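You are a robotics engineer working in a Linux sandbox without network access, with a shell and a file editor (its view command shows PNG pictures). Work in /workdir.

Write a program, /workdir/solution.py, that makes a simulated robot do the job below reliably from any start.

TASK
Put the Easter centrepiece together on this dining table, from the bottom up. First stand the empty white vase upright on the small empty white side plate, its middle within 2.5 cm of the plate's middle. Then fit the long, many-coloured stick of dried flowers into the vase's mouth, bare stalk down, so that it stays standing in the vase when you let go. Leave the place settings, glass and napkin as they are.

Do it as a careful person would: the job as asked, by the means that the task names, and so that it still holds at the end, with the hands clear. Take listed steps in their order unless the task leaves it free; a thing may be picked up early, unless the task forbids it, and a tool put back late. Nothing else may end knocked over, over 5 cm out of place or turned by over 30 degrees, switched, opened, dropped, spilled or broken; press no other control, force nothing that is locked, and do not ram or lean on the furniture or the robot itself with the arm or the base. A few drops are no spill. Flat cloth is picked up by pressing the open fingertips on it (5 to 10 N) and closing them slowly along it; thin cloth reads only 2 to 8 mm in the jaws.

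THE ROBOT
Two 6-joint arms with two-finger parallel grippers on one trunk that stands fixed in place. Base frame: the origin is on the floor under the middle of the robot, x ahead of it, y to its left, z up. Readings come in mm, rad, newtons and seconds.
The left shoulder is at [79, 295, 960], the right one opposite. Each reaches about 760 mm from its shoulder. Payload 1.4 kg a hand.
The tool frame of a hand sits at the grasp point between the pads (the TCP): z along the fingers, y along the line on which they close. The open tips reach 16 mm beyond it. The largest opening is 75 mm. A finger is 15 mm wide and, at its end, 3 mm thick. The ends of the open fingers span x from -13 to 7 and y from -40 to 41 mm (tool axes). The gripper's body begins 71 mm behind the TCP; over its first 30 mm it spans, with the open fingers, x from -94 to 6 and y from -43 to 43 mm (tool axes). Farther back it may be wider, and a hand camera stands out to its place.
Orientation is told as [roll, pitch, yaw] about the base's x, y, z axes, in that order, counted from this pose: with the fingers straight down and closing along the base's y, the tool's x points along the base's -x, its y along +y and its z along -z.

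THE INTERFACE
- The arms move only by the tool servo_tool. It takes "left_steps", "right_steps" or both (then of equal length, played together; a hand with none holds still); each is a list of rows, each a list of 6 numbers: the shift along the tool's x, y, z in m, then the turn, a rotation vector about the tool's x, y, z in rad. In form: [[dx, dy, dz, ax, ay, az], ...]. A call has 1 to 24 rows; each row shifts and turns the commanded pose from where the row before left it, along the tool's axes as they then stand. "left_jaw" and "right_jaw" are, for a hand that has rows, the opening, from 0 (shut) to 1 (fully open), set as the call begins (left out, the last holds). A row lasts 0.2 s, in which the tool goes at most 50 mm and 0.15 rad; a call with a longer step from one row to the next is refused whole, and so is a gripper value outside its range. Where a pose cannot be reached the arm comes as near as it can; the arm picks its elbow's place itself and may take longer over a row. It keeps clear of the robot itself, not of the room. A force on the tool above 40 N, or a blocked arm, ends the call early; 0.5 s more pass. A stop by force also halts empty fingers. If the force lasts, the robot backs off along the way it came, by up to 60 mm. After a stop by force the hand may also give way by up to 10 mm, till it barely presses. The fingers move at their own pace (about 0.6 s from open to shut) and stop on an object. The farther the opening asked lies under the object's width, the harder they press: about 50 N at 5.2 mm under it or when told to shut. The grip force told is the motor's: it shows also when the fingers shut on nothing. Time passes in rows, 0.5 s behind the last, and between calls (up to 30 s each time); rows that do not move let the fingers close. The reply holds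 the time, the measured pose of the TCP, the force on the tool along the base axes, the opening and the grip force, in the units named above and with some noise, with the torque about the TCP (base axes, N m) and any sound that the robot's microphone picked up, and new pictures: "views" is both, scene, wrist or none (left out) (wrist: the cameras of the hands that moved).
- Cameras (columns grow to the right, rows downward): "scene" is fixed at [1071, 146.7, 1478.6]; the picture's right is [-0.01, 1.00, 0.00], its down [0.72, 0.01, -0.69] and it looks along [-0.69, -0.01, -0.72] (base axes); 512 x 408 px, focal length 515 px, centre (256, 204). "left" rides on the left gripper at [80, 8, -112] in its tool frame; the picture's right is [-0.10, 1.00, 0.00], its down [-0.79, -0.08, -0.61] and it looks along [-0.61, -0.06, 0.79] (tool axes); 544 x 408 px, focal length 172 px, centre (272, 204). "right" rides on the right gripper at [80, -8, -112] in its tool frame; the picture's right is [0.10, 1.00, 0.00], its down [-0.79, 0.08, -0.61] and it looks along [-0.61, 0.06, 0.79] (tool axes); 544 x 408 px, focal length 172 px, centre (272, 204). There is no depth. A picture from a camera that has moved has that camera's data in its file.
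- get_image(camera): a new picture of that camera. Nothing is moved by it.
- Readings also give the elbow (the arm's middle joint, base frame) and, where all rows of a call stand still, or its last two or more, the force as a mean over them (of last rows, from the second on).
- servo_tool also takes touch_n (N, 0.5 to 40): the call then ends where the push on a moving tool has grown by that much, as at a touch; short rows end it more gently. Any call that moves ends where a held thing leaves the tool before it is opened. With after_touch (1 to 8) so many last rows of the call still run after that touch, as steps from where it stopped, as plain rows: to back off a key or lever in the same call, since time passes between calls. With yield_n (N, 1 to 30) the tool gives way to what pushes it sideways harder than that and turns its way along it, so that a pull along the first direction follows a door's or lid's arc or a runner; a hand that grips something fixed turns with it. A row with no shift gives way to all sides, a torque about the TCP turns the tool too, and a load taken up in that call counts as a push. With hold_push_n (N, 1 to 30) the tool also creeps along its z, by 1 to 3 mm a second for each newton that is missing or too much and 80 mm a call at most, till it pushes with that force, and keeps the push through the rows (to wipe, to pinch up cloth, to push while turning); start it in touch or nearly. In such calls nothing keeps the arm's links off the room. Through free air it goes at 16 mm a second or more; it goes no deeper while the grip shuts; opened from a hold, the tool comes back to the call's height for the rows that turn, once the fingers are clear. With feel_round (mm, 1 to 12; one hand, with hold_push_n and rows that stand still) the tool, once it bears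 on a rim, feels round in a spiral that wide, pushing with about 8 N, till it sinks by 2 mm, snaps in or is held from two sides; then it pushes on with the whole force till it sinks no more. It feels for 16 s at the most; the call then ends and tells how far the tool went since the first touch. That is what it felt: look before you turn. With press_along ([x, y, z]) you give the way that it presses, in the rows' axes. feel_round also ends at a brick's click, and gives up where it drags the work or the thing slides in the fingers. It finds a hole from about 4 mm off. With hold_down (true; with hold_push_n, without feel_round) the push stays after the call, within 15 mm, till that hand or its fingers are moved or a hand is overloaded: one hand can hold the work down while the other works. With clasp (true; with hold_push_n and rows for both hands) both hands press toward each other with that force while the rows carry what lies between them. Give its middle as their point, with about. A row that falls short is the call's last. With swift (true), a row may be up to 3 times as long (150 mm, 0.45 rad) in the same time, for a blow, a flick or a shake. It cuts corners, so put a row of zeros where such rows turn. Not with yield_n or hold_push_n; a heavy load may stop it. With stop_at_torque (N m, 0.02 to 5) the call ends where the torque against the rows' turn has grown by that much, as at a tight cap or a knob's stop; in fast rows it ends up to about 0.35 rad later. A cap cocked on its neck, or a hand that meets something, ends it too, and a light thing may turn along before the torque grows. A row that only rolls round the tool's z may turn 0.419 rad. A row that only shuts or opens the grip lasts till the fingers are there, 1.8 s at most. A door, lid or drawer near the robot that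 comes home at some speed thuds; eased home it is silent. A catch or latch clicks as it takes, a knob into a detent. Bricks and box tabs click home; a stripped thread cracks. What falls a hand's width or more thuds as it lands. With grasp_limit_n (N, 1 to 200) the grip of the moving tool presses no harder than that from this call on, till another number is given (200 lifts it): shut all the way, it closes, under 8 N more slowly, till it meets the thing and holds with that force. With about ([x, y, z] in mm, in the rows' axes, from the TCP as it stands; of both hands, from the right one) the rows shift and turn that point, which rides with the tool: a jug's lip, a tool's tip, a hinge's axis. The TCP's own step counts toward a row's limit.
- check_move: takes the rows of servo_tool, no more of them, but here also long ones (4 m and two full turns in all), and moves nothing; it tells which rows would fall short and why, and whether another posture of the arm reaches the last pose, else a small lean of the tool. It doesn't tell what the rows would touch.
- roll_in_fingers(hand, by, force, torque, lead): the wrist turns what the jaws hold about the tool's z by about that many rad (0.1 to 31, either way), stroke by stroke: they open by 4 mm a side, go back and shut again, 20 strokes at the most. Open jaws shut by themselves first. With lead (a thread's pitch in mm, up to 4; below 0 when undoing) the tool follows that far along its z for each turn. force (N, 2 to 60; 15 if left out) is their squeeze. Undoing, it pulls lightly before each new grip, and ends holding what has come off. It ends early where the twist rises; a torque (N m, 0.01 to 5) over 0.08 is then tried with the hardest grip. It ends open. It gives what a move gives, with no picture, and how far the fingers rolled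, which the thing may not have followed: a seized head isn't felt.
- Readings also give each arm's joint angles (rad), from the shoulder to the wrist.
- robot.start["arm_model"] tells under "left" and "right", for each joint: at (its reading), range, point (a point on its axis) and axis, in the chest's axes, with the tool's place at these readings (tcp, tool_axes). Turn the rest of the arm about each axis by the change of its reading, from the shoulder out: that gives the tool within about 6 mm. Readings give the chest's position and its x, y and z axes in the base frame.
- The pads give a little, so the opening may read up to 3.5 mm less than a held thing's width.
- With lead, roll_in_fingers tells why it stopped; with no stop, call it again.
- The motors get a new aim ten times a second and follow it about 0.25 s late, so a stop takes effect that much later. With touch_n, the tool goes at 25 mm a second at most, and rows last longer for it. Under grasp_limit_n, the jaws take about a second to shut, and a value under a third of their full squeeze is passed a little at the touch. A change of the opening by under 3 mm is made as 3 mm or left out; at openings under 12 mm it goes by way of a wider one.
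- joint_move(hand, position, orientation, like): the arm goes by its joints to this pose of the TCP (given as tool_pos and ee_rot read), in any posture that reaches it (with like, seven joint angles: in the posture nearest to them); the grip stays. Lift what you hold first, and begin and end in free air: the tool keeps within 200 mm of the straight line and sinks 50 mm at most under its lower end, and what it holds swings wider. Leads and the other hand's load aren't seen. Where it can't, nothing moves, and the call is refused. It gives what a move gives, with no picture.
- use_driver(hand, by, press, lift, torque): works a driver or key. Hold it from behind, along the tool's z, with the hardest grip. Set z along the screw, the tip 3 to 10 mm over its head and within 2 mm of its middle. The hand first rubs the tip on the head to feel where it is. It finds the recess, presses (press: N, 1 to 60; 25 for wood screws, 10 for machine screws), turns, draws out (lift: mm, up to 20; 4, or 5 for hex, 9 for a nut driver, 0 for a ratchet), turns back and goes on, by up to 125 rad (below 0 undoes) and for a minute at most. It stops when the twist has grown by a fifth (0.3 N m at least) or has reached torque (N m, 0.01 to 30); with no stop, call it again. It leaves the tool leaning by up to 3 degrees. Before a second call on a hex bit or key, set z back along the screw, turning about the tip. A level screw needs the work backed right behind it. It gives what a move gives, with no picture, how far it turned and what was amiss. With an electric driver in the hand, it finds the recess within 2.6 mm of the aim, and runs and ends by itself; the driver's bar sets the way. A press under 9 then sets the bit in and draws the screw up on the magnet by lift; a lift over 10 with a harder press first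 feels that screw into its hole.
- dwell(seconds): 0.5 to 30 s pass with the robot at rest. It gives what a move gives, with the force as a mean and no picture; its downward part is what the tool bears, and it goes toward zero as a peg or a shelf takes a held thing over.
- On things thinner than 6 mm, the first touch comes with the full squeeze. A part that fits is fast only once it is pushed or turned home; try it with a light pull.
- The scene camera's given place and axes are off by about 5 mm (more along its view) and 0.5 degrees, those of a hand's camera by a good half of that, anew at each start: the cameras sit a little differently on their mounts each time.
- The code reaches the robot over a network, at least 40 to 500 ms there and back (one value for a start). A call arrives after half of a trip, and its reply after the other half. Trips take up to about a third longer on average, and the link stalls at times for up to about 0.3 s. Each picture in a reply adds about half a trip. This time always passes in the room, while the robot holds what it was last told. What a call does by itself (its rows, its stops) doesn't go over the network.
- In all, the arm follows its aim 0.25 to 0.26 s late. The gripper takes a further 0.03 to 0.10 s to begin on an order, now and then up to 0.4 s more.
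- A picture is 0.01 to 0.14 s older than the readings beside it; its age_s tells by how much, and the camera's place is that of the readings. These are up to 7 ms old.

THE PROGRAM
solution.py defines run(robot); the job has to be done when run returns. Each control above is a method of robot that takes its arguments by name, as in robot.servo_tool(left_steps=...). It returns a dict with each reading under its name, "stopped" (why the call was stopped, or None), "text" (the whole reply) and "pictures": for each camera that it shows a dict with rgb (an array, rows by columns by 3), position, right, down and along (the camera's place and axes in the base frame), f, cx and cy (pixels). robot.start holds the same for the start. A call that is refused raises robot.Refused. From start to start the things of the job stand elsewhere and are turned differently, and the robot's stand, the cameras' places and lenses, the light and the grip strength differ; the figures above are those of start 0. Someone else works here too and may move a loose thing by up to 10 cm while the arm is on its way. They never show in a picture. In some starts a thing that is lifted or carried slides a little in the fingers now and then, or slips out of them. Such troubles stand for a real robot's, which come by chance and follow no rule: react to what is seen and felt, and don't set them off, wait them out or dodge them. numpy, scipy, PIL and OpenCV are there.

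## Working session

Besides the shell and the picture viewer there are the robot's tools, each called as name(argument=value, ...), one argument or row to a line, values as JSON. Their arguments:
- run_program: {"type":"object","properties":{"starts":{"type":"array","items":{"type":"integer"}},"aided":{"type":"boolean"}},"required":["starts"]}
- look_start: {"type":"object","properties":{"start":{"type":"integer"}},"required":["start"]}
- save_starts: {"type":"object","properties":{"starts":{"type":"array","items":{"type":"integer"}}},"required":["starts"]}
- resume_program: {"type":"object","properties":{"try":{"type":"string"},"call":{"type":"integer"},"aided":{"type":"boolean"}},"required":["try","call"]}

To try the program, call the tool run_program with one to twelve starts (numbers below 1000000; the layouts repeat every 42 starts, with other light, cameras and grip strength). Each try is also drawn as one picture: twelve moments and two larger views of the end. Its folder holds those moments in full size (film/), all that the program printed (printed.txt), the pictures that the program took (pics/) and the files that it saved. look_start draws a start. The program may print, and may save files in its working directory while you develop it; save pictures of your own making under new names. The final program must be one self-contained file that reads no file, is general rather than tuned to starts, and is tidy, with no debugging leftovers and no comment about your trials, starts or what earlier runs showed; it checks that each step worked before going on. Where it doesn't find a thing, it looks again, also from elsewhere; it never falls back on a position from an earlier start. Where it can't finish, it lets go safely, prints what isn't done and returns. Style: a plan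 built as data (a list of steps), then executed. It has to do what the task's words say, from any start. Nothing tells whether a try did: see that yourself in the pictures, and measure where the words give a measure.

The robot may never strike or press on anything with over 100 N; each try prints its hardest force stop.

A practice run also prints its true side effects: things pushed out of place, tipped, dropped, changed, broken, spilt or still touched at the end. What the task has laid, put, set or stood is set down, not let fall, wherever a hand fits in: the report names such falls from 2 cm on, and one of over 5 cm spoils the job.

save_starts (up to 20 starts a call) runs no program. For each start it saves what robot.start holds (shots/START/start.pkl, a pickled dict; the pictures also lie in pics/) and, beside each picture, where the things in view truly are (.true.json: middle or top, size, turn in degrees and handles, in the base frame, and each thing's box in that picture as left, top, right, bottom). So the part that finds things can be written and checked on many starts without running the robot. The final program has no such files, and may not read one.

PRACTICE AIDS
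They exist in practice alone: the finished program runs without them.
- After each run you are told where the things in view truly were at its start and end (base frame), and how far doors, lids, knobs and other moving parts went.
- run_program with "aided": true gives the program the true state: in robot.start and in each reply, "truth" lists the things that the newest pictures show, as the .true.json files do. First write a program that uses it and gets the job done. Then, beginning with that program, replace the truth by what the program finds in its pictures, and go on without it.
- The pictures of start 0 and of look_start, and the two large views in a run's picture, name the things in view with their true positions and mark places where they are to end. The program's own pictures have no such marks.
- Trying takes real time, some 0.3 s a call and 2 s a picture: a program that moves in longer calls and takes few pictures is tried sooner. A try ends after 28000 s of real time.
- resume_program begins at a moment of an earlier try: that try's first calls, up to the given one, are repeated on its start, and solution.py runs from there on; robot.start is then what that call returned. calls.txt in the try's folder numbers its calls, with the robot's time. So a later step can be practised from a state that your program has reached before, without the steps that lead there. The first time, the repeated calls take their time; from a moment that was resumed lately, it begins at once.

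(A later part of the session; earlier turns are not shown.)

```bash
cd /workdir && for r in 055 056 057 058 059 060 061 062 063 064 065 066 067 068 069 070 071 072 073 074; do d=$(ls -d runs/${r}_*); echo "=== $d $(tail -n +3 $d/solution.py | tr '\n' ';' | head -c 330)"; cat $d/dent.txt 2>/dev/null| head -c 1100; done
```

```text
=== runs/055_start119 def run(robot):;    t=T(robot);t.pic();    def ask(w):;        r=robot.servo_tool(left_steps=S*2,left_jaw=w/75);c0=r['clock'];s=f"{w:.1f}>{r['left_width']}/{r['left_finger_force']}"+('!' if r['stopped'] else '');        r=robot.servo_tool(left_steps=S*3);s+=f",{r['left_width']}/{r['left_finger_force']}"+('!' if r['stopped'] else
  PX 19.3
36.0>35.9/0.1,35.9/0.0 32.0>31.8/0.1,31.8/0.2 28.5>26.8/0.4,26.8/0.9 48.0>47.9/0.2,47.9/0.0   PX 22.9
31.0>30.8/0.0,30.8/0.1 27.5>27.0/1.7!,27.0/1.8 31.0>31.0/0.0,31.0/0.0 27.5>26.7/2.5!,26.7/1.4 32.5>32.7/0.1,32.7/0.0 27.5>26.1/2.4!,26.1/1.7 32.5>32.1/0.0,32.1/0.1 27.5>27.1/1.1!,27.3/1.2 34.5>34.4/0.0,34.4/0.0 27.5>27.4/0.7!,27.4/1.2 34.5>34.5/0.0,34.5/0.1 27.5>25.9/2.6!,25.9/2.5 37.5>37.9/0.1,37.9/0.1 27.5>26.4/1.5!,26.4/1.6 37.5>37.4/0.0,37.4/0.1 27.5>26.2/2.4!,26.2/2.4 48.0>48.3/0.0,48.3/0.0   PX 22.0
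33.0>33.3/0.1,33.3/0.1 28.0>26.6/1.7!,26.6/2.0 33.0>33.4/0.1,33.4/0.0 28.0>26.6/2.4,26.6/1.6 32.0>32.5/0.0,32.5/0.0 27.0>25.9/2.6!,25.9/2.5 32.0>31.9/0.1,31.9/0.0 27.0>26.2/1.9!,26.2/1.9 31.5>31.3/0.1,31.3/0.1 26.5>26.6/2.5,26.6/2.2 31.5>31.6/0.1,31.6/0.1 26.5>25.2/2.9!,25.3/3.3 31.0>31.3/0.1,31.3/0.1 26.0>25.3/2.6!,25.3/3.4 31.0>31.3/0.0,31.3/0.1 26.0>25.6/3.1!,25.6/3.0 30.5>30.6/0.0,30.6/0.1 25.5>23.8/5.4!,23.8/5.6 30.5>30.8/0.0,30.8/0.1 25.5>23.6/5.7!,25.1/0.0 48.0>48.1/0.1,48.1/0.1   PX 18.0
42.5>42.1/0.1,42.1/0.0 27.5>27.1/0.1,27.1/0.0 42.5>42.1/0.0,42.1/0.1 27.5>27.1=== runs/056_start101 def run(robot):;    t=T(robot);t.pic();    def ask(w):;        r=robot.servo_tool(left_steps=S*2,left_jaw=w/75);c0=r['clock'];s=f"{w:.1f}>{r['left_width']}/{r['left_finger_force']}"+('!' if r['stopped'] else '');        r=robot.servo_tool(left_steps=S*3);s+=f",{r['left_width']}/{r['left_finger_force']}"+('!' if r['stopped'] else
  PX 42.1
36.0>36.0/0.1,36.0/0.0 32.0>32.0/0.0,32.0/0.0 28.5>29.8/1.5!,28.6/0.1! 48.0>47.4/0.1,47.4/0.0   PX 36.7
31.0>30.4/0.1,30.4/0.1 27.5>27.5/0.0,27.5/0.0 31.0>30.4/0.1,30.4/0.0 27.5>27.5/0.1,27.5/0.0 32.5>32.5/0.0,32.5/0.0 27.5>27.5/0.1,27.5/0.2 32.5>32.5/0.1,32.5/0.0 27.5>27.5/0.0,27.5/0.1 34.5>34.5/0.0,34.5/0.0 27.5>27.5/0.1,27.5/0.1 34.5>34.5/0.0,34.5/0.0 27.5>27.5/0.1,27.5/0.0 37.5>37.6/0.1,37.6/0.1 27.5>27.5/0.1,27.5/0.1 37.5>37.6/0.0,37.6/0.2 27.5>27.5/0.1,27.5/0.1 48.0>47.4/0.1,47.4/0.1   PX 36.7
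33.0>32.5/0.1,32.5/0.1 28.0>27.5/0.0,27.5/0.1 33.0>32.5/0.1,32.5/0.1 28.0>27.5/0.1,27.5/0.0 32.0>32.5/0.0,32.5/0.1 27.0>26.5/0.3,26.5/0.7 32.0>31.6/0.1,31.6/0.1 27.0>26.7/0.7,26.7/0.6 31.5>31.6/0.1,31.6/0.1 26.5>26.2/0.0,26.2/0.1 31.5>31.3/0.1,31.3/0.0 26.5>26.2/0.1,26.2/0.1 31.0>31.3/0.1,31.3/0.0 26.0>26.2/0.1,26.2/0.1 31.0>31.3/0.2,31.3/0.1 26.0>26.2/0.0,26.2/0.1 30.5>30.3/0.0,30.3/0.1 25.5>25.3/0.8,25.3/0.8 30.5>30.3/0.2,30.3/0.0 25.5>25.3/0.7,25.3/0.7 48.0>48.5/0.1,48.5/0.1   PX 34.1
42.5>42.3/0.0,42.3/0.2 27.5>27.4/0.0,27.4/0.0 42.5>42.3/0.0,42.3/0.1 27.5>27.4/0.1,27.4/0.0 === runs/057_start119 def run(robot):;    t=T(robot);t.pic();rng=np.random.default_rng(1);    for w,lim in ((28.5,1.5),(28.5,3.5),(27.5,1.5),(27.5,3.5),(26.5,1.5),(26.5,3.5)):;        for k in range(8):;            t.open(rng.uniform(35,44));t.close(w,lim);        t.pic();
  PX 20.1
  [39.8] 28.5@1.5>28.1/1.6,27.9/0.8,27.9/0.7   [43.9] 28.5@1.5>29.1/1.2,28.8/1.0,28.8/0.4   [35.9] 28.5@1.5>27.1/2.1,27.1/1.5,27.1/1.7   [43.2] 28.5@1.5>28.3/1.9,28.3/0.8,28.3/0.8!   [37.4] 28.5@1.5>28.5/1.2,28.3/0.5,28.3/0.6!   [38.4] 28.5@1.5>28.6/0.9,28.5/0.9,28.5/0.5!   [42.4] 28.5@1.5>27.9/1.7,27.8/1.3,27.8/1.1   [38.9] 28.5@1.5>28.9/1.1,28.8/0.4,28.9/0.7   PX 23.9
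  [39.8] 28.5@3.5>28.1/0.7,28.1/0.9,28.1/1.1   [34.9] 28.5@3.5>27.0/2.2,26.8/1.8,26.8/1.4   [41.9] 28.5@3.5>27.4/2.4,27.1/2.0,27.1/1.2   [40.2] 28.5@3.5>28.3/0.7!,28.3/1.0,28.3/0.5   [38.2] 28.5@3.5>27.1/2.1,27.0/1.7,27.0/1.7   [42.0] 28.5@3.5>27.4/1.5,27.3/1.4,27.3/1.2   [37.4] 28.5@3.5>28.5/1.1,28.3/0.9,28.3/0.5!   [39.4] 28.5@3.5>27.4/4.0,26.8/1.3,26.8/1.5   PX 23.6
  [35.9] 27.5@1.5>27.1/1.7!,27.1/2.0,27.1/1.7   [38.2] 27.5@1.5>26.8/7.6,27.9/0.1,27.9/0.0!   [36.9] 27.5@1.5>27.9/0.1,27.9/0.0,27.9/0.1   [36.9] 27.5@1.5>28.1/0.1,28.1/0.1,28.1/0.1   [42.0] 27.5@1.5>26.1/1.2,26.1/0.5,26.1/0.6   [37.0] 27.5@1.5>28.1/0.0,28.1/0.0,28.1/0.1   [39.1] 27.5@1.5>26.2/0.8,26.1/0.3,26.2/0.6   [44.2] 27.5@1.5>26.2/0.6,2=== runs/058_start101 def run(robot):;    t=T(robot);t.pic();rng=np.random.default_rng(1);    for w,lim in ((28.5,1.5),(28.5,3.5),(27.5,1.5),(27.5,3.5),(26.5,1.5),(26.5,3.5)):;        for k in range(8):;            t.open(rng.uniform(35,44));t.close(w,lim);        t.pic();
  PX 42.4
  [40.0] 28.5@1.5>28.4/1.6,28.6/1.6,28.4/2.1!   [43.4] 28.5@1.5>28.7/1.0,28.7/1.5,28.7/0.9   [36.7] 28.5@1.5>26.9/2.6!,26.9/3.6,26.9/3.2   [43.9] 28.5@1.5>29.1/1.1,29.1/1.2,29.1/1.0   [38.1] 28.5@1.5>29.2/1.0,28.6/1.4,28.6/1.5!   [38.4] 28.5@1.5>28.1/7.2,23.0/21.1,28.2/0.0!   [42.3] 28.5@1.5>27.4/0.3,27.4/0.4,27.4/0.5   [38.4] 28.5@1.5>26.5/1.2,26.5/0.5,27.0/2.0   PX 36.8
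  [39.8] 28.5@3.5>27.9/0.1,27.9/0.0,27.9/0.0   [34.9] 28.5@3.5>28.9/0.1,28.9/0.1,28.9/0.1   [41.8] 28.5@3.5>28.9/0.1,28.9/0.0,28.9/0.1   [40.0] 28.5@3.5>28.1/0.0,28.1/0.1,28.1/0.1   [38.1] 28.5@3.5>28.1/0.1,28.1/0.0,28.1/0.0   [42.0] 28.5@3.5>27.2/0.1,27.2/0.7,27.2/0.6   [38.2] 28.5@3.5>29.2/0.0,29.2/0.1,29.2/0.0   [39.3] 28.5@3.5>27.4/0.3,27.4/0.2,27.4/0.7   PX 36.9
  [36.4] 27.5@1.5>27.4/1.0,27.4/0.2,27.4/1.1   [38.4] 27.5@1.5>26.7/1.0,26.7/0.6,26.7/0.1   [36.7] 27.5@1.5>27.7/0.0,27.7/0.1,27.7/0.0   [37.7] 27.5@1.5>25.8/0.6,25.8/1.0,25.8/0.7   [41.8] 27.5@1.5>27.0/0.8,27.0/0.3,27.0/0.3   [38.1] 27.5@1.5>26.4/0.9,26.4/0.6,26.4/0.7   [39.3] 27.5@1.5>27.4/0.5,27.4/0.8,27.4/1.1   [43.4] 27.5@1.5>25.8/1.4,28.=== runs/059_start119 def run(robot):;    t=T(robot);t.pic();rng=np.random.default_rng(1);    for j in range(8):;        for k in range(8):;            t.open(rng.uniform(35,44));t.close(0,1);        t.pic();
  PX 20.1
  [39.8] 0.0@1>28.1/1.3,27.9/0.9,27.9/0.7   [43.9] 0.0@1>25.5/2.9,25.5/3.1,25.5/2.6   [36.4] 0.0@1>27.8/1.2,27.8/0.7,27.8/1.0   [43.8] 0.0@1>27.9/1.3,27.9/0.7,27.9/1.0   [37.9] 0.0@1>25.5/2.9,25.5/3.6,25.5/2.9   [38.5] 0.0@1>27.0/2.3,27.0/1.7,27.0/1.7   [42.9] 0.0@1>28.2/0.7,28.2/0.7,28.2/1.0   [39.1] 0.0@1>27.4/0.9,27.4/1.5,27.4/1.6   PX 24.3
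  [40.4] 0.0@1>28.6/0.4,24.4/5.1,24.4/5.2   [35.5] 0.0@1>27.0/2.7,26.8/1.3,26.8/1.4   [41.9] 0.0@1>27.1/1.1,27.1/1.7,27.1/1.4   [40.2] 0.0@1>28.3/0.7,28.3/1.0,28.3/0.7   [38.2] 0.0@1>26.2/5.2,25.9/2.9,25.9/2.9   [41.9] 0.0@1>27.1/1.9,27.1/1.9,27.1/0.9   [38.2] 0.0@1>27.6/11.6,25.8/2.6,25.8/3.2   [38.9] 0.0@1>25.1/6.7,24.6/5.1,24.6/5.5   PX 23.2
  [36.6] 0.0@1>26.8/1.7,26.8/1.3,26.8/2.1   [38.9] 0.0@1>27.1/1.4,27.1/1.6,27.1/1.3   [37.2] 0.0@1>28.3/0.9,28.3/0.5,28.3/1.1   [37.4] 0.0@1>27.4/1.6,27.4/1.8,27.4/1.8   [41.5] 0.0@1>27.1/1.3,26.8/1.1,26.8/1.4   [37.9] 0.0@1>24.6/6.1,24.4/5.0,24.4/5.0   [39.4] 0.0@1>26.4/4.4,25.9/2.1,25.9/2.9   [43.9] 0.0@1>25.6/3.2,25.6/3.4,25.6/3.5   PX 23.8
  [43.6] 0.0@1>27.8/1.2,27.8/1.0,27.8/1.0   [41.9] === runs/060_start101 def run(robot):;    t=T(robot);t.pic();rng=np.random.default_rng(1);    for j in range(8):;        for k in range(8):;            t.open(rng.uniform(35,44));t.close(0,1);        t.pic();
  PX 42.4
  [40.0] 0.0@1>27.0/3.2,27.0/2.9,27.0/2.9   [44.0] 0.0@1>29.2/1.2,29.2/1.0,29.2/0.9   [36.2] 0.0@1>29.4/0.3,29.4/1.3,29.4/0.9   [43.4] 0.0@1>26.5/3.6,26.5/3.5,26.5/3.8   [37.6] 0.0@1>28.7/1.2,28.9/1.8,28.9/1.6   [38.9] 0.0@1>29.1/1.4,29.1/0.7,29.1/1.3   [42.2] 0.0@1>29.2/1.3,29.2/1.1,29.2/1.0   [38.2] 0.0@1>29.4/1.1,29.4/0.7,29.4/0.8   PX 42.0
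  [40.5] 0.0@1>28.7/1.4,28.7/0.8,28.7/1.6   [35.7] 0.0@1>28.9/0.5,29.1/1.3,29.1/1.5   [42.0] 0.0@1>29.1/1.1,29.2/1.2,29.2/1.2   [40.1] 0.0@1>27.0/3.0,27.0/2.7,27.0/3.2   [38.1] 0.0@1>27.0/2.8,27.0/3.0,27.0/3.3   [42.2] 0.0@1>30.3/0.3,26.7/3.2,26.7/3.6   [37.7] 0.0@1>28.9/1.0,28.9/1.1,28.9/2.3   [38.9] 0.0@1>30.1/0.9,27.5/7.9,25.5/5.6   PX 41.5
  [36.6] 0.0@1>28.1/7.0,27.2/2.8,27.2/2.3   [38.2] 0.0@1>29.4/0.7,29.4/1.0,29.4/1.3   [36.4] 0.0@1>29.6/0.8,29.6/0.8,29.6/1.1   [37.6] 0.0@1>28.7/0.8,28.7/1.4,28.7/1.6   [41.8] 0.0@1>29.9/0.6,29.9/0.3,29.9/0.5   [38.1] 0.0@1>26.9/3.7,26.9/3.1,26.9/3.0   [38.9] 0.0@1>26.5/3.4,26.5/3.5,26.5/3.8   [43.5] 0.0@1>28.7/1.2,28.7/1.7,28.7/2.0   PX 41.8
  [43.9] 0.0@1>29.1/1.1,29.1/1.4,29.1/1.5   [41.1] 0=== runs/061_start119 def run(robot):;    t=T(robot);t.pic();rng=np.random.default_rng(1);    w=28.0 if robot.start['left_tool_pos'][0]>540 and robot.start['clock']>300 else 26.8;    for j in range(6):;        for k in range(8):;            t.open(rng.uniform(35,44));t.close(w,7.5);        t.pic();
  PX 20.1
  [39.8] 26.8@7.5>26.2/4.9,25.8/2.9,25.8/2.5!   [43.8] 26.8@7.5>26.6/2.1!,26.6/2.2,26.6/1.6   [36.6] 26.8@7.5>25.8/2.8!,25.8/2.5,25.8/2.6   [43.8] 26.8@7.5>26.7/2.2!,26.7/1.6,26.7/2.0   [37.6] 26.8@7.5>26.6/1.8!,26.6/2.5,26.6/1.5   [38.5] 26.8@7.5>27.1/1.9,27.0/2.2,27.0/1.5   [42.0] 26.8@7.5>26.8/10.2,25.5/2.9,25.5/3.7!   [38.5] 26.8@7.5>27.1/1.9,27.0/1.8,27.0/1.9   PX 23.8
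  [40.0] 26.8@7.5>25.9/2.6!,25.9/2.9,25.9/2.3   [34.9] 26.8@7.5>26.8/2.4,26.8/1.6,26.8/2.4!   [41.9] 26.8@7.5>26.6/1.9!,26.6/2.4,26.6/2.0   [39.6] 26.8@7.5>25.9/3.0!,25.9/3.0,25.9/2.8   [37.9] 26.8@7.5>26.7/1.9!,26.7/2.1,26.7/2.1   [41.7] 26.8@7.5>27.0/2.4,27.1/1.8,27.1/2.2   [38.1] 26.8@7.5>26.8/1.8!,26.8/1.8,26.8/2.2   [38.9] 26.8@7.5>27.4/2.5,27.0/14.1,27.0/0.1!   PX 20.8
  [36.0] 26.8@7.5>27.0/0.1,27.0/0.0,27.0/0.1   [39.0] 26.8@7.5>26.1/0.3,25.9/0.1,25.9/0.3   [37.0] 26.8@7.5>28.1/0.1,28.1/0.2,28.1/0.0   [37.0] 26.8@7.5>28.1/0.1,28.1/0.1,28.1/0.0   [42.1] 26.8@7.5>26.4/0.3,26.4/0.5,26.4/0.2   [37.4] 26.8@7.5>28.3/0.2,28.3/0.0,28.3/0.0   [39.4] 26.8@7.5>27.4/0.1,27.4/0.1,27.4/0.1   [43.4] 26.8@7.5>28=== runs/062_start101 def run(robot):;    t=T(robot);t.pic();rng=np.random.default_rng(1);    w=28.0 if robot.start['left_tool_pos'][0]>540 and robot.start['clock']>300 else 26.8;    for j in range(6):;        for k in range(8):;            t.open(rng.uniform(35,44));t.close(w,7.5);        t.pic();
  PX 42.4
  [40.0] 28.0@7.5>26.5/3.8!,26.5/3.3,26.5/3.9   [43.5] 28.0@7.5>26.5/3.4!,26.7/3.5,26.7/2.9   [36.7] 28.0@7.5>26.5/3.4!,26.5/3.7,26.5/3.3   [43.5] 28.0@7.5>26.9/3.1!,26.9/2.8,26.9/3.1   [37.9] 28.0@7.5>27.9/7.1,27.0/3.2,27.0/2.8   [38.9] 28.0@7.5>27.9/2.7,27.9/2.6,27.9/2.0!   [42.8] 28.0@7.5>26.5/4.1!,26.5/3.6,26.5/3.4   [38.4] 28.0@7.5>27.4/2.1,27.4/2.4,27.4/2.6   PX 42.0
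  [40.5] 28.0@7.5>26.5/3.1!,26.5/4.3,26.5/3.0   [35.5] 28.0@7.5>27.5/2.6,27.5/2.0,27.5/2.7   [41.5] 28.0@7.5>27.0/5.4,26.7/3.2,26.7/3.7!   [39.8] 28.0@7.5>26.5/3.9!,26.5/3.1,26.5/3.9   [37.6] 28.0@7.5>26.9/3.1!,26.9/3.4,26.9/3.1   [41.8] 28.0@7.5>27.9/2.2!,28.2/0.0,28.2/0.0   [37.2] 28.0@7.5>27.4/0.5,27.4/0.2,27.4/0.2   [39.3] 28.0@7.5>27.4/0.1,27.4/0.1,27.4/0.1   PX 36.0
  [36.4] 28.0@7.5>27.4/0.2,27.4/0.1,27.4/0.0   [38.4] 28.0@7.5>29.4/0.1,29.4/0.1,29.4/0.1   [36.4] 28.0@7.5>29.4/0.1,29.4/0.1,29.4/0.1   [37.4] 28.0@7.5>27.4/0.1,27.4/0.1,27.4/0.0   [41.5] 28.0@7.5>29.6/0.0,29.6/0.1,29.6/0.1   [37.6] 28.0@7.5>28.7/0.0,28.7/0.1,28.7/0.1   [39.8] 28.0@7.5>27.9/0.1,27.9/0.0,27.9/0.1   [43.9] 28.0@7.5>27.9/0=== runs/063_start119 def run(robot): series(robot,[2.5],120,2);
=== runs/064_start101 def run(robot): series(robot,[2.5],120,2);
=== runs/065_start119 def run(robot): series2(robot,[1,2],160,2);
92 ['stopped in row 1 (left hand): the held thing left the tool; the commanded pose is now the measured one', None, None]
=== runs/066_start101 def run(robot): series2(robot,[1,2],160,2);
=== runs/067_start101 def run(robot): stairs(robot,[200,7.5],100,2,1.8,0.3);
=== runs/068_start101 def run(robot): stairs(robot,[200],110,2,2.1,0.3);
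=== runs/069_start119 def run(robot): saw(robot,200,30.1 if robot.start['clock']>300 else 28.7);
0.5 30.8/0.1>27.9/0.8,1.2 30.9/0.1>28.1/0.3,0.6 31.0/0.0>28.2/0.6,0.4 31.2/0.0>28.3/0.8,0.6 31.3/0.0>28.3/1.0,0.8 31.3/0.1>28.5/0.6,0.8 31.5/0.0>28.6/0.4,0.7 31.6/0.0>28.6/0.7,1.2 30.8/0.0>27.9/0.8,1.3 30.9/0.1>28.1/1.4,1.2
1.0 31.0/0.0>28.2/0.4,0.5 30.1/0.0>27.4/1.5,1.6 30.4/0.1>27.8/0.6,1.1 30.8/0.2>27.8/0.7,1.4 30.9/0.0>28.1/0.7,0.8 31.0/0.0>28.2/0.8,0.5 31.2/0.1>28.3/0.2,0.9 30.3/0.1>27.4/1.5,1.2 30.4/0.0>27.8/1.3,1.6 30.8/0.1>27.9/1.3,0.5
1.5 29.8/0.1>27.1/1.9!,1.6 30.1/0.1>27.4/1.5!,0.9 30.4/0.1>27.6/1.0,1.5 30.6/0.1>27.8/1.2,0.9 29.8/0.0>27.1/1.7!,1.9 30.1/0.1>27.3/1.5,1.3 30.4/0.1>27.6/1.1,1.2 30.6/0.1>27.8/0.8,1.2 29.8/0.0>27.0/1.5,1.3 30.1/0.0>27.3/1.3,0.8
2.0 29.4/0.1>26.7/1.5!,2.3 29.7/0.1>27.0/1.5,1.4 30.0/0.1>27.1/1.6,1.2 29.2/0.4>26.7/0.1,0.8 29.7/0.0>26.8/0.1,0.5 29.8/0.1>26.8/0.0,0.1 29.8/0.1>26.8/0.1,0.0 29.8/0.0>26.8/0.7,0.0 29.8/0.1>26.8/0.3,0.1 29.8/0.1>26.8/0.1,0.1
2.5 28.9/0.0>25.9/0.1,0.4 28.9/0.1>26.1/0.7,0.3 29.1/0.1>26.1/0.7,0.7 29.1/0.1>26.2/0.5,0.0 29.2/0.1>26.2/0.6,0.6 29.2/0.1>26.2/0.3,0.3 29.2/0.0>26.4/0.0,0.7 29.4/0.1>26.4/0.1,0.1 29.4/0.0>26.6/0.1,0.=== runs/070_start101 def run(robot): saw(robot,200,30.1 if robot.start['clock']>300 else 28.7);
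0.5 33.0/0.2>30.1/1.0,0.4 33.2/0.0>30.3/0.7,0.5 32.1/0.1>29.4/1.0,0.7 32.5/0.0>29.6/0.6,1.0 32.5/0.1>29.8/0.6,0.8 32.6/0.1>29.8/0.8,0.7 32.8/0.1>29.9/1.2,0.7 33.0/0.1>30.1/0.5,0.7 33.2/0.1>30.3/0.2,0.2 32.1/0.0>29.4/0.9,0.9
1.0 32.5/0.1>29.6/1.0,1.2 32.5/0.1>29.8/0.8,0.8 31.6/0.0>28.9/0.9,1.1 32.0/0.1>29.1/1.4,1.5 32.1/0.1>29.2/1.1,1.0 32.3/0.0>29.4/1.2,0.9 32.5/0.1>29.6/0.8,0.5 32.6/0.0>29.8/0.8,1.4 31.6/0.2>29.1/1.7,1.1 32.0/0.1>29.1/1.9,1.2
1.5 31.3/0.4>27.7/2.9,1.7 31.6/0.1>28.9/1.4,1.0 32.0/0.0>29.1/1.3,1.2 31.3/0.9>27.5/2.2,2.4 31.6/0.0>28.7/1.3,1.0 31.8/0.0>29.1/1.1,1.6 32.0/0.2>29.2/1.3,0.9 31.3/0.2>27.7/2.0,2.4 31.6/0.1>28.9/0.9,1.2 32.0/0.1>29.1/0.8,1.3
2.0 31.3/0.5>27.5/2.2,2.9 30.8/0.2>27.2/2.9,2.9 31.3/0.2>27.7/2.2,1.7 30.8/0.7>27.4/2.2,2.5 31.3/0.3>27.7/2.5,1.9 30.8/0.6>27.4/2.7,2.4 31.3/0.4>27.9/1.7,1.8 30.8/0.1>27.4/3.0,2.5 31.5/0.8>27.7/2.2,2.4 30.8/0.0>27.4/2.4,2.7
2.5 30.4/0.1>26.9/3.2,3.0 31.1/0.0>28.2/0.6,0.3 30.3/0.0>27.4/1.4,1.2 30.4/0.0>27.5/0.3,0.8 30.4/0.0>27.7/1.3,1.2 30.8/0.1>27.9/0.3,0.8 30.8/0.0>28.1/0.6,0.9 30.9/0.0>28.1/0.8,0.7 31.1/0.1>28.2/0.6,0.6 30=== runs/071_start119 def run(robot): saw2(robot,200,32.7 if robot.start['clock']>300 else 31,[3.6,3.6,4.6,4.6,5.6]);
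3.6 30.8/0.1>-3.8/1.2!,1.0 31.0/0.0>-3.9/1.4!,1.5 31.2/0.1>-3.8/1.2!,1.6 31.5/0.0>-3.9/0.9!,0.9 30.6/0.1>-3.8/1.0!,1.6 30.9/0.1>-3.8/1.0!,1.0 31.2/0.2>-3.8/1.3!,1.5 31.3/0.1>-3.7/1.0!,1.1 30.6/0.1>-3.8/1.7!,1.5 30.9/0.1>-3.8/1.4!,1.3 31.0/0.0>-3.6/0.8!,1.5 31.3/0.0>-3.7/1.3!,1.5
3.6 30.6/0.0>-3.8/1.7!,1.4 30.9/0.1>-3.8/2.2!,0.9 31.0/0.0>-3.7/1.0!,1.1 31.3/0.0>-3.9/0.8!,1.0 30.4/0.0>-3.6/1.5!,1.7 30.8/0.1>-3.7/1.4!,1.3 31.0/0.1>-3.7/1.4!,1.6 31.3/0.1>-3.9/0.4!,1.2 30.4/0.0>-3.6/1.5!,1.9 30.8/0.0>-3.7/2.0!,1.5 31.0/0.0>-3.6/1.4!,1.4 31.3/0.1>-3.7/1.0!,0.9
4.6 30.6/0.0>-4.7/3.0!,2.5 31.0/0.1>-4.6/2.3!,1.9 31.3/0.0>-4.6/1.5!,2.7 30.8/0.1>-4.6/1.9!,3.1 31.0/0.1>-4.4/2.5!,1.7 30.4/0.1>-4.5/3.1,2.4 31.0/0.0>-4.6/2.4!,2.3 31.3/0.1>-4.6/1.0!,1.8 30.8/0.0>-4.7/2.0!,2.1 31.0/0.0>-4.4/2.5!,2.1 30.4/0.1>-4.5/2.6!,2.2 30.9/0.0>-4.7/1.6!,2.3
4.6 31.3/0.1>-4.6/1.8!,2.0 30.8/0.2>-4.7/2.7!,2.6 31.0/0.1>-4.4/2.1!,1.9 30.4/0.1>-4.5/2.3!,2.9 31.0/0.1>-4.8/1.7!,1.4 31.3/0.0>-4.6/1.3!,1.6 30.8/0.1>-4.7/2.6!,2.4 31.0/0.1>-4.4/2.0!,1.8 30.4/0.1>-4.5/2.8!,2.8 31.0/0.0>-4.8/1.8!,2.1 31.3/0.0>-4.6/2.0!,2.2 30.8=== runs/072_start101 def run(robot): saw2(robot,200,32.7 if robot.start['clock']>300 else 31,[3.6,3.6,4.6,4.6,5.6]);
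3.6 33.0/0.2>-3.8/1.5!,0.9 33.2/0.0>-3.8/1.1,1.3 32.5/0.0>-5.1/2.5!,2.8 32.3/0.1>-3.7/1.1!,1.4 32.6/0.0>-3.9/0.8!,1.6 32.8/0.0>-3.7/1.1!,1.0 33.0/0.1>-3.8/1.4,1.1 32.1/0.1>-5.1/2.8,3.0 33.2/0.1>-5.0/1.5,2.1 33.2/0.1>-4.0/1.1,0.8 32.3/0.0>-3.7/1.3!,1.4 32.6/0.0>-3.9/1.0!,1.1
3.6 32.8/0.0>-3.7/1.5!,0.9 33.0/0.0>-3.8/1.4,0.8 32.1/0.1>-4.7/3.1,2.8 32.3/0.1>-3.7/1.8!,1.6 32.6/0.1>-3.9/1.3!,1.8 32.8/0.1>-3.7/1.2!,0.7 33.0/0.2>-3.8/1.4,1.2 33.2/0.0>-3.8/0.6,1.2 32.5/0.2>-5.1/2.2!,2.6 32.5/0.1>-3.8/1.0!,1.0 32.6/0.0>-4.5/1.9!,1.7 33.2/0.0>-4.0/0.7,1.1
4.6 32.3/0.0>-6.8/4.9!,28.6/1.8 32.8/0.0>-4.9/0.0,0.1 32.8/0.2>-4.9/0.1,0.1 32.8/0.0>-4.9/0.1,0.1 32.8/0.1>-4.9/0.0,0.0 32.8/0.0>-4.9/0.1,0.0 32.8/0.0>-4.9/0.0,0.0 32.8/0.0>-4.9/0.2,0.0 32.8/0.0>-4.9/0.1,0.1 32.8/0.0>-4.9/0.1,0.0 32.8/0.1>-4.9/0.2,0.0 32.8/0.1>-4.9/0.1,0.1
4.6 32.8/0.0>-4.9/0.0,0.0 32.8/0.0>-4.9/0.0,0.1 32.8/0.0>-4.9/0.0,0.0 32.8/0.1>-4.9/0.1,0.1 32.8/0.1>-4.9/0.0,0.0 32.8/0.2>-4.9/0.1,0.0 32.8/0.1>-4.9/0.1,0.0 32.8/0.0>-4.9/0.1,0.0 32.8/0.1>-4.9/0.1,0.1 32.8/0.0>-4.9/0.0,0.1 32.8/0.0>-4.9/0.0,0.0 32.8/0.0>-4.9/0.0,0.1
5.6 32.8=== runs/073_start119 def run(robot): soft(robot,50,1.7);
=== runs/074_start101 def run(robot): soft(robot,50,1.7);
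```

```bash
cd /workdir && cat ser.py ser2.py ser3.py; ls runs/*/series.pkl
```

```text
import sys,pickle,glob,numpy as np
for run in sys.argv[1:]:
    log=pickle.load(open(glob.glob(f'runs/{run}*/series.pkl')[0],'rb'))
    c=np.array([tr[-1][1]+np.mean([x[2] for x in tr[-2:]])/1.26 for L,o,tr in log])
    F=np.array([np.mean([x[2] for x in tr[-2:]]) for L,o,tr in log]);Ls=np.array([l[0] for l in log])
    print(run,len(log),'times',np.round([x[0] for x in log[0][2]],2))
    print(' c:',*['%.1f'%np.median(c[k:k+6]) for k in range(0,len(c),6)])
    for L in sorted(set(Ls)): print(' L',L,'n',(Ls==L).sum(),'F hist 0..8',np.histogram(F[Ls==L],np.arange(0,9.1,1))[0])
    for k in range(1,len(c)):
        before=np.median(c[max(0,k-3):k]);after=np.median(c[k:k+3])
        if before-after>0.9 and c[k-1]-c[k]>0.5 or F[k]>6.3: print('  ',k,'L',log[k][0],'o %.1f'%log[k][1],'%.1f->%.1f'%(before,after),*[f'{w}/{f}' for _,w,f in log[k][2]])
    mv=[(k,l) for k,l in enumerate(log) if np.ptp([x[1] for x in l[2]])>0.8]
    print(' moved after first reading:',len(mv),*[f"[{k} L{l[0]} "+' '.join(f'{w}/{f}' for _,w,f in l[2])+']' for k,l in mv[:22]])
import sys,pickle,glob,numpy as np
log=pickle.load(open(glob.glob(f'runs/{sys.argv[1]}*/series.pkl')[0],'rb'))
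c=np.array([tr[-1][1]+np.mean([x[2] for x in tr[-2:]])/1.26 for L,o,tr in log])
print(len(log),' c:',*['%.1f'%np.median(c[k:k+5]) for k in range(0,len(c),5)])
show=set(range(int(sys.argv[2]) if len(sys.argv)>2 else 0))
for k in range(1,len(c)):
    if np.median(c[max(0,k-3):k])-np.median(c[k:k+3])>0.9 and c[k-1]-c[k]>0.5: show|={k-1,k}
for k in sorted(show): print(k,'L',log[k][0],*[(f'{a:.1f}>' if a else '')+f'{w}/{f}'+'!'*s for a,w,f,s in log[k][2]])
import sys,pickle,glob,numpy as np
for run in sys.argv[1].split(','):
    log=pickle.load(open(glob.glob(f'runs/{run}*/series.pkl')[0],'rb'))
    print(run,len(log),*[f'{tr[-1][1]}/{f:.1f}' for f,tr in log])
    odd=[]
    for k,(f,tr) in enumerate(log):
        for a,b in zip(tr,tr[1:]):
            exp={3.4:3,-3.6:-3.8}.get(b[0],0)
            if abs(b[1]-a[1]-exp)>0.5: odd.append(f'[{k}: {a[1]}/{a[2]} {b[0]} {b[1]}/{b[2]}{"!"*b[3]} {b[4]:.1f}s]')
    print(' odd',len(odd),*odd[:30])
    for k in map(int,sys.argv[2:]): print(k,*[f'{w}/{f}'+'!'*s+f'({t:.1f})' for d,w,f,s,t in log[k][1]])
runs/063_start119/series.pkl
runs/064_start101/series.pkl
runs/065_start119/series.pkl
runs/066_start101/series.pkl
runs/067_start101/series.pkl
runs/068_start101/series.pkl
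runs/073_start119/series.pkl
runs/074_start101/series.pkl
```

```bash
cd /workdir && python3 ser.py 063 064 065 066 | cut -c1-900; cat zl.py
```

```text
063 27 times [1.8 2.9 3.9 5. ]
 c: 27.5 27.4 26.4 27.3 24.7
 L 2.5 n 27 F hist 0..8 [0 1 8 4 4 5 4 0 0]
   2 L 2.5 o 45.6 27.5->27.3 26.6/1.3 22.9/6.5 22.9/6.8 22.9/6.1
   5 L 2.5 o 44.5 27.3->28.0 23.6/7.4 23.2/6.3 23.2/6.6 23.2/6.4
   8 L 2.5 o 38.6 28.0->26.9 22.9/7.8 22.3/5.8 22.3/5.7 22.3/5.8
   9 L 2.5 o 43.5 27.9->26.4 24.1/16.8 20.8/6.9 20.8/6.6 20.8/6.6
   13 L 2.5 o 43.7 27.0->25.8 24.1/3.6 24.1/2.6 24.1/2.3 24.1/2.0
   16 L 2.5 o 47.6 25.8->27.1 26.6/0.8 22.9/6.3 22.9/6.5 22.9/6.5
   17 L 2.5 o 43.9 27.3->25.7 23.8/3.3 23.7/2.1 23.7/2.1 23.7/2.9
   23 L 2.5 o 45.1 27.8->26.6 24.8/5.8 24.1/2.8 24.1/3.5 24.1/2.8
   25 L 2.5 o 47.0 27.6->21.5 26.6/1.4 20.2/6.0 20.2/5.4 20.2/6.0
   26 L 2.5 o 41.1 26.6->18.4 20.4/2.8 0.0/23.0 0.0/22.9 0.0/23.4
 moved after first reading: 12 [0 L2.5 24.8/8.5 24.0/4.4 24.0/4.5 24.0/4.7] [1 L2.5 27.1/1.6 23.4/6.9 23.2/5.6 23.2/5.0] [2 L2.5 26.6/1.3 22.9/6.5 22.9/6.8 22.9/6.1] [3 L2.5 24.8/6.7 24.0/3.8 24.0/4.0 24.0/4.4] [9 L2.5 24.1/16.8 20.8/6.9 20.8/6.6 20.8/6.6] [12 L2.5 26.4/1.8 23.2/5.1 23.2/4.8 23.2/4.8] [14 L2.5 25.6/1.0 22.3/4.4 22.3/4.4 22.3/4.1] [16 L2.5 26.6/0.8 22.9/6.3 22.9/6.5 22.9/6.5] [18 L2.5 27.1/2.0 24.8/8.3 24.4/3.3 24.4/3.6] [19 L2.5 23.6/9.3 22.6/3.9 22.6/3.9 22.6/3.9] [25 L2.5 26.6/1.4 20.2/6.0 20.2/5.4 20.2/6.0] [26 L2.5 20.4/2.8 0.0/23.0 0.0/22.9 0.0/23.4]
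064 84 times [1.5 2.5 3.4 4.4]
 c: 29.4 29.5 29.2 28.8 28.9 29.0 28.9 25.2 24.6 23.9 24.1 24.5 23.7 23.5
 L 2.5 n 84 F hist 0..8 [ 1 14  9 17 22  6 11  4  0]
   37 L 2.5 o 42.7 29.0->29.1 28.1/1.1 24.5/6.9 24.5/7.5 24.5/6.7
   41 L 2.5 o 43.0 28.8->25.4 23.6/14.2 19.9/4.2 20.1/6.7 20.1/6.6
   42 L 2.5 o 45.8 28.7->25.4 19.7/5.3 20.1/7.4 20.1/7.1 20.1/6.9
   43 L 2.5 o 41.5 25.7->25.4 23.5/2.0 18.9/15.3 19.7/7.3 19.7/7.1
   45 L 2.5 o 39.4 25.4->24.9 20.2/7.7 20.1/7.0 20.1/7.4 20.1/6.8
   46 L 2.5 o 41.8 25.4->24.9 23.1/1.8 19.7/6.5 19.7/6.4 19.7/6.8
   48 L 2.5 o 36.3 24.9->24.8 23.1/1.3 19.7/6.1 19.7/6.9 19.7/6.6
   49 L 2.5 o 35.5 24.9->24.8 18.7/14.9 19.7/6.4 19.7/6.4 19.7/6.4
   67 L 2.5 o 40.9 24.3->24.6 23.3/1.4 19.0/6.0 19.4/6.9 19.4/6.3
   68 L 2.5 o 41.4 24.4->24.6 22.8/1.3 19.4/5.7 19.4/7.0 19.4/6.5
   69 L 2.5 o 43.1 24.6->24.1 19.6/9.3 19.6/6.9 19.6/6.3 19.6/6.4
   70 L 2.5 o 41.6 24.6->23.7 21.4/9.5 20.4/4.2 20.4/4.0 20.4/4.2
   82 L 2.5 o 47.1 23.6->12.2 22.3/1.8 22.3/1.5 22.3/1.4 22.3/1.2
   83 L 2.5 o 45.2 23.6->1.1 18.0/1.8 0.5/0.1 0.7/0.5 0.7/0.6
 moved after first reading: 34 [0 L2.5 28.1/13.4 25.3/5.4 25.3/5.2 25.3/5.1] [1 L2.5 27.9/6.8 27.0/2.7 27.0/3.7 27.0/3.5] [2 L2.5 27.2/8.9 25.3/6.1 25.3/6.3 25.3/6.1] [7 L2.5 26.5/10.3 25.5/5.2 25.5/5.2 25.5/4.9] [8 L2.5 26.5/8.5 25.7/5.1 25.7/5.0 25.7/4.8] [12 L2.5 28.2/10.7 25.8/4.9 25.8/4.8 25.8/5.2] [13 L2.5 27.4/1.0 24.7/5.8 24.5/6.3 24.5/6.2] [15 L2.5 26.4/8.2 25.5/3.9 25.5/4.2 25.5/4.3] [18 L2.5 26.4/8.1 25.5/4.3 25.5/4.7 25.5/4.3] [25 L2.5 27.0/11.5 25.5/4.8 25.5/3.7 25.5/4.6] [26 L2.5 27.7/11.0 26.2/3.9 26.2/3.8 26.2/3.4] [29 L2.5 26.9/9.2 24.8/5.0 24.8/5.1 24.8/5.5] [32 L2.5 26.9/10.5 25.7/4.9 25.7/4.6 25.7/4.5] [37 L2.5 28.1/1.1 24.5/6.9 24.5/7.5 24.5/6.7] [38 L2.5 27.5/9.9 25.3/4.4 25.3/4.7 25.3/4.9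] [39 L2.5 26.2/8.5 25.3/3.7 25.3/4.1 25.3/4.5] [40 L2.5 27.0/12.3 25.3/4.8 25.3/4.6 25.3/4.1] [41 L2.5 23.6/14.2 19.9/4.2 20.1/6.7 20.1/6.6] [43 L2.5 23.5/2.0 18.9/15.3 19.7/7.3 1
065 93 times [2.  3.4 6.7]
 c: 28.4 28.9 27.4 26.5 25.6 25.7 25.5 25.3 25.6 25.3 25.6 25.6 24.2 24.0 24.0 23.5
 L 1 n 47 F hist 0..8 [14 21  5  2  1  2  1  0  0]
 L 2 n 46 F hist 0..8 [ 5 24  7  5  3  1  1  0  0]
   12 L 1 o 44.6 29.0->27.5 26.7/7.4 25.8/3.1 25.8/2.7
   21 L 2 o 45.1 27.5->25.5 24.8/9.3 25.1/0.1 25.2/0.6
   52 L 1 o 47.4 25.6->26.7 23.8/9.7 24.0/9.4 22.8/3.7
   55 L 2 o 47.8 26.7->25.3 24.1/1.6 24.1/1.4 24.1/1.8
   71 L 2 o 47.6 25.6->24.4 20.6/3.1 23.2/1.6 23.2/2.0
   92 L 1 o 43.9 23.8->19.0 0.0/24.4 0.0/23.7 0.0/24.3
 moved after first reading: 17 [3 L2 27.8/1.2 28.9/0.7 28.9/0.5] [6 L1 28.6/0.3 29.8/0.1 29.8/0.1] [8 L1 26.6/5.5 25.8/2.5 25.6/2.7] [11 L2 27.1/8.0 28.2/1.0 28.2/1.1] [12 L1 26.7/7.4 25.8/3.1 25.8/2.7] [13 L2 22.6/13.5 26.2/1.0 26.2/1.6] [15 L2 25.1/6.7 24.3/3.2 24.3/3.3] [23 L2 23.6/8.2 22.6/3.9 22.6/3.6] [27 L2 23.2/8.7 22.3/4.1 22.3/4.6] [52 L1 23.8/9.7 24.0/9.4 22.8/3.7] [54 L1 25.6/0.0 26.7/0.0 26.7/0.1] [61 L2 23.8/11.3 22.9/4.2 22.9/4.4] [71 L2 20.6/3.1 23.2/1.6 23.2/2.0] [73 L2 20.8/9.2 22.2/1.4 22.2/1.8] [74 L1 24.3/0.5 25.2/0.2 25.2/0.1] [87 L2 23.4/1.2 22.6/1.4 22.5/2.4] [88 L1 23.4/9.1 24.4/0.2 24.4/0.9]
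066 103 times [1.9 3.3 6.4]
 c: 29.6 29.8 29.7 29.5 29.4 26.2 26.0 26.5 25.4 25.3 25.5 25.5 25.5 24.8 25.0 21.2 21.7 24.7
 L 1 n 52 F hist 0..8 [18 25  2  4  1  1  0  0  0]
 L 2 n 51 F hist 0..8 [ 8 22  7  8  2  2  1  0  0]
   27 L 2 o 46.2 30.1->27.4 27.0/19.0 27.9/2.2 27.9/1.8
   28 L 1 o 42.6 29.5->26.5 26.5/12.9 27.4/0.0 27.4/0.1
   29 L 2 o 42.6 29.5->26.1 24.7/2.0 24.7/1.8 24.7/1.8
   49 L 2 o 42.2 25.8->25.5 21.1/8.6 20.7/6.5 20.7/6.4
   77 L 2 o 43.4 25.5->24.0 22.8/1.4 22.8/1.7 22.8/1.6
   89 L 2 o 42.3 24.6->21.2 21.1/6.8 19.9/39.8 22.3/0.1
   90 L 1 o 47.9 25.8->21.2 20.6/0.6 20.4/0.4 20.4/1.4
   102 L 1 o 45.7 21.9->24.7 0.0/31.0 0.0/31.4 0.0/30.8
 moved after first reading: 13 [10 L1 28.6/9.2 29.4/8.7 27.9/2.3] [27 L2 27.0/19.0 27.9/2.2 27.9/1.8] [28 L1 26.5/12.9 27.4/0.0 27.4/0.1] [34 L1 23.3/12.3 24.5/1.9 24.5/1.8] [35 L2 24.1/8.8 23.3/3.2 23.3/4.1] [45 L2 25.2/1.3 26.2/0.6 26.2/0.6] [47 L2 20.7/4.3 24.5/1.8 24.5/1.9] [57 L2 24.7/1.0 25.8/0.3 25.8/0.7] [60 L1 25.3/0.5 26.2/0.1 26.2/0.2] [61 L2 24.3/1.0 25.3/0.8 25.3/0.5] [67 L2 24.1/1.6 25.3/1.1 25.3/0.1] [89 L2 21.1/6.8 19.9/39.8 22.3/0.1] [101 L2 19.9/1.0 20.9/0.0 20.9/0.1]
import pickle,sys
import numpy as np
from scipy.spatial.transform import Rotation as R
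FD=np.diag([-1.,1,-1])
for run in sys.argv[1:]:
    L=pickle.load(open(f'runs/{run}/log.pkl','rb'));print('==',run)
    idx=[i for i,(n,k,r) in enumerate(L) if k.get('grasp_limit_n',200)<50]
    for i in idx:
        s='left' if 'left_steps' in L[i][1] else 'right';o=[]
        j=i
        while 'views' not in L[j][1]: j-=1
        for m in range(j+1,min(i+7,len(L))):
            n,k,r=L[m];rot=R.from_euler('xyz',L[m-1][2][s+'_ee_rot']).as_matrix()@FD;d=np.zeros(3)
            for row in k.get(s+'_steps',[]):
                d+=rot@np.array(row[:3])*1000;rot=rot@R.from_rotvec(row[3:]).as_matrix()
            o.append(f"#{n}{'C' if m==i else ''} dz{d[2]:+.1f} z{r[s+'_tool_pos'][2]:.1f} {r[s+'_width']}/{r[s+'_finger_force']}")
        print(' | '.join(o))
```

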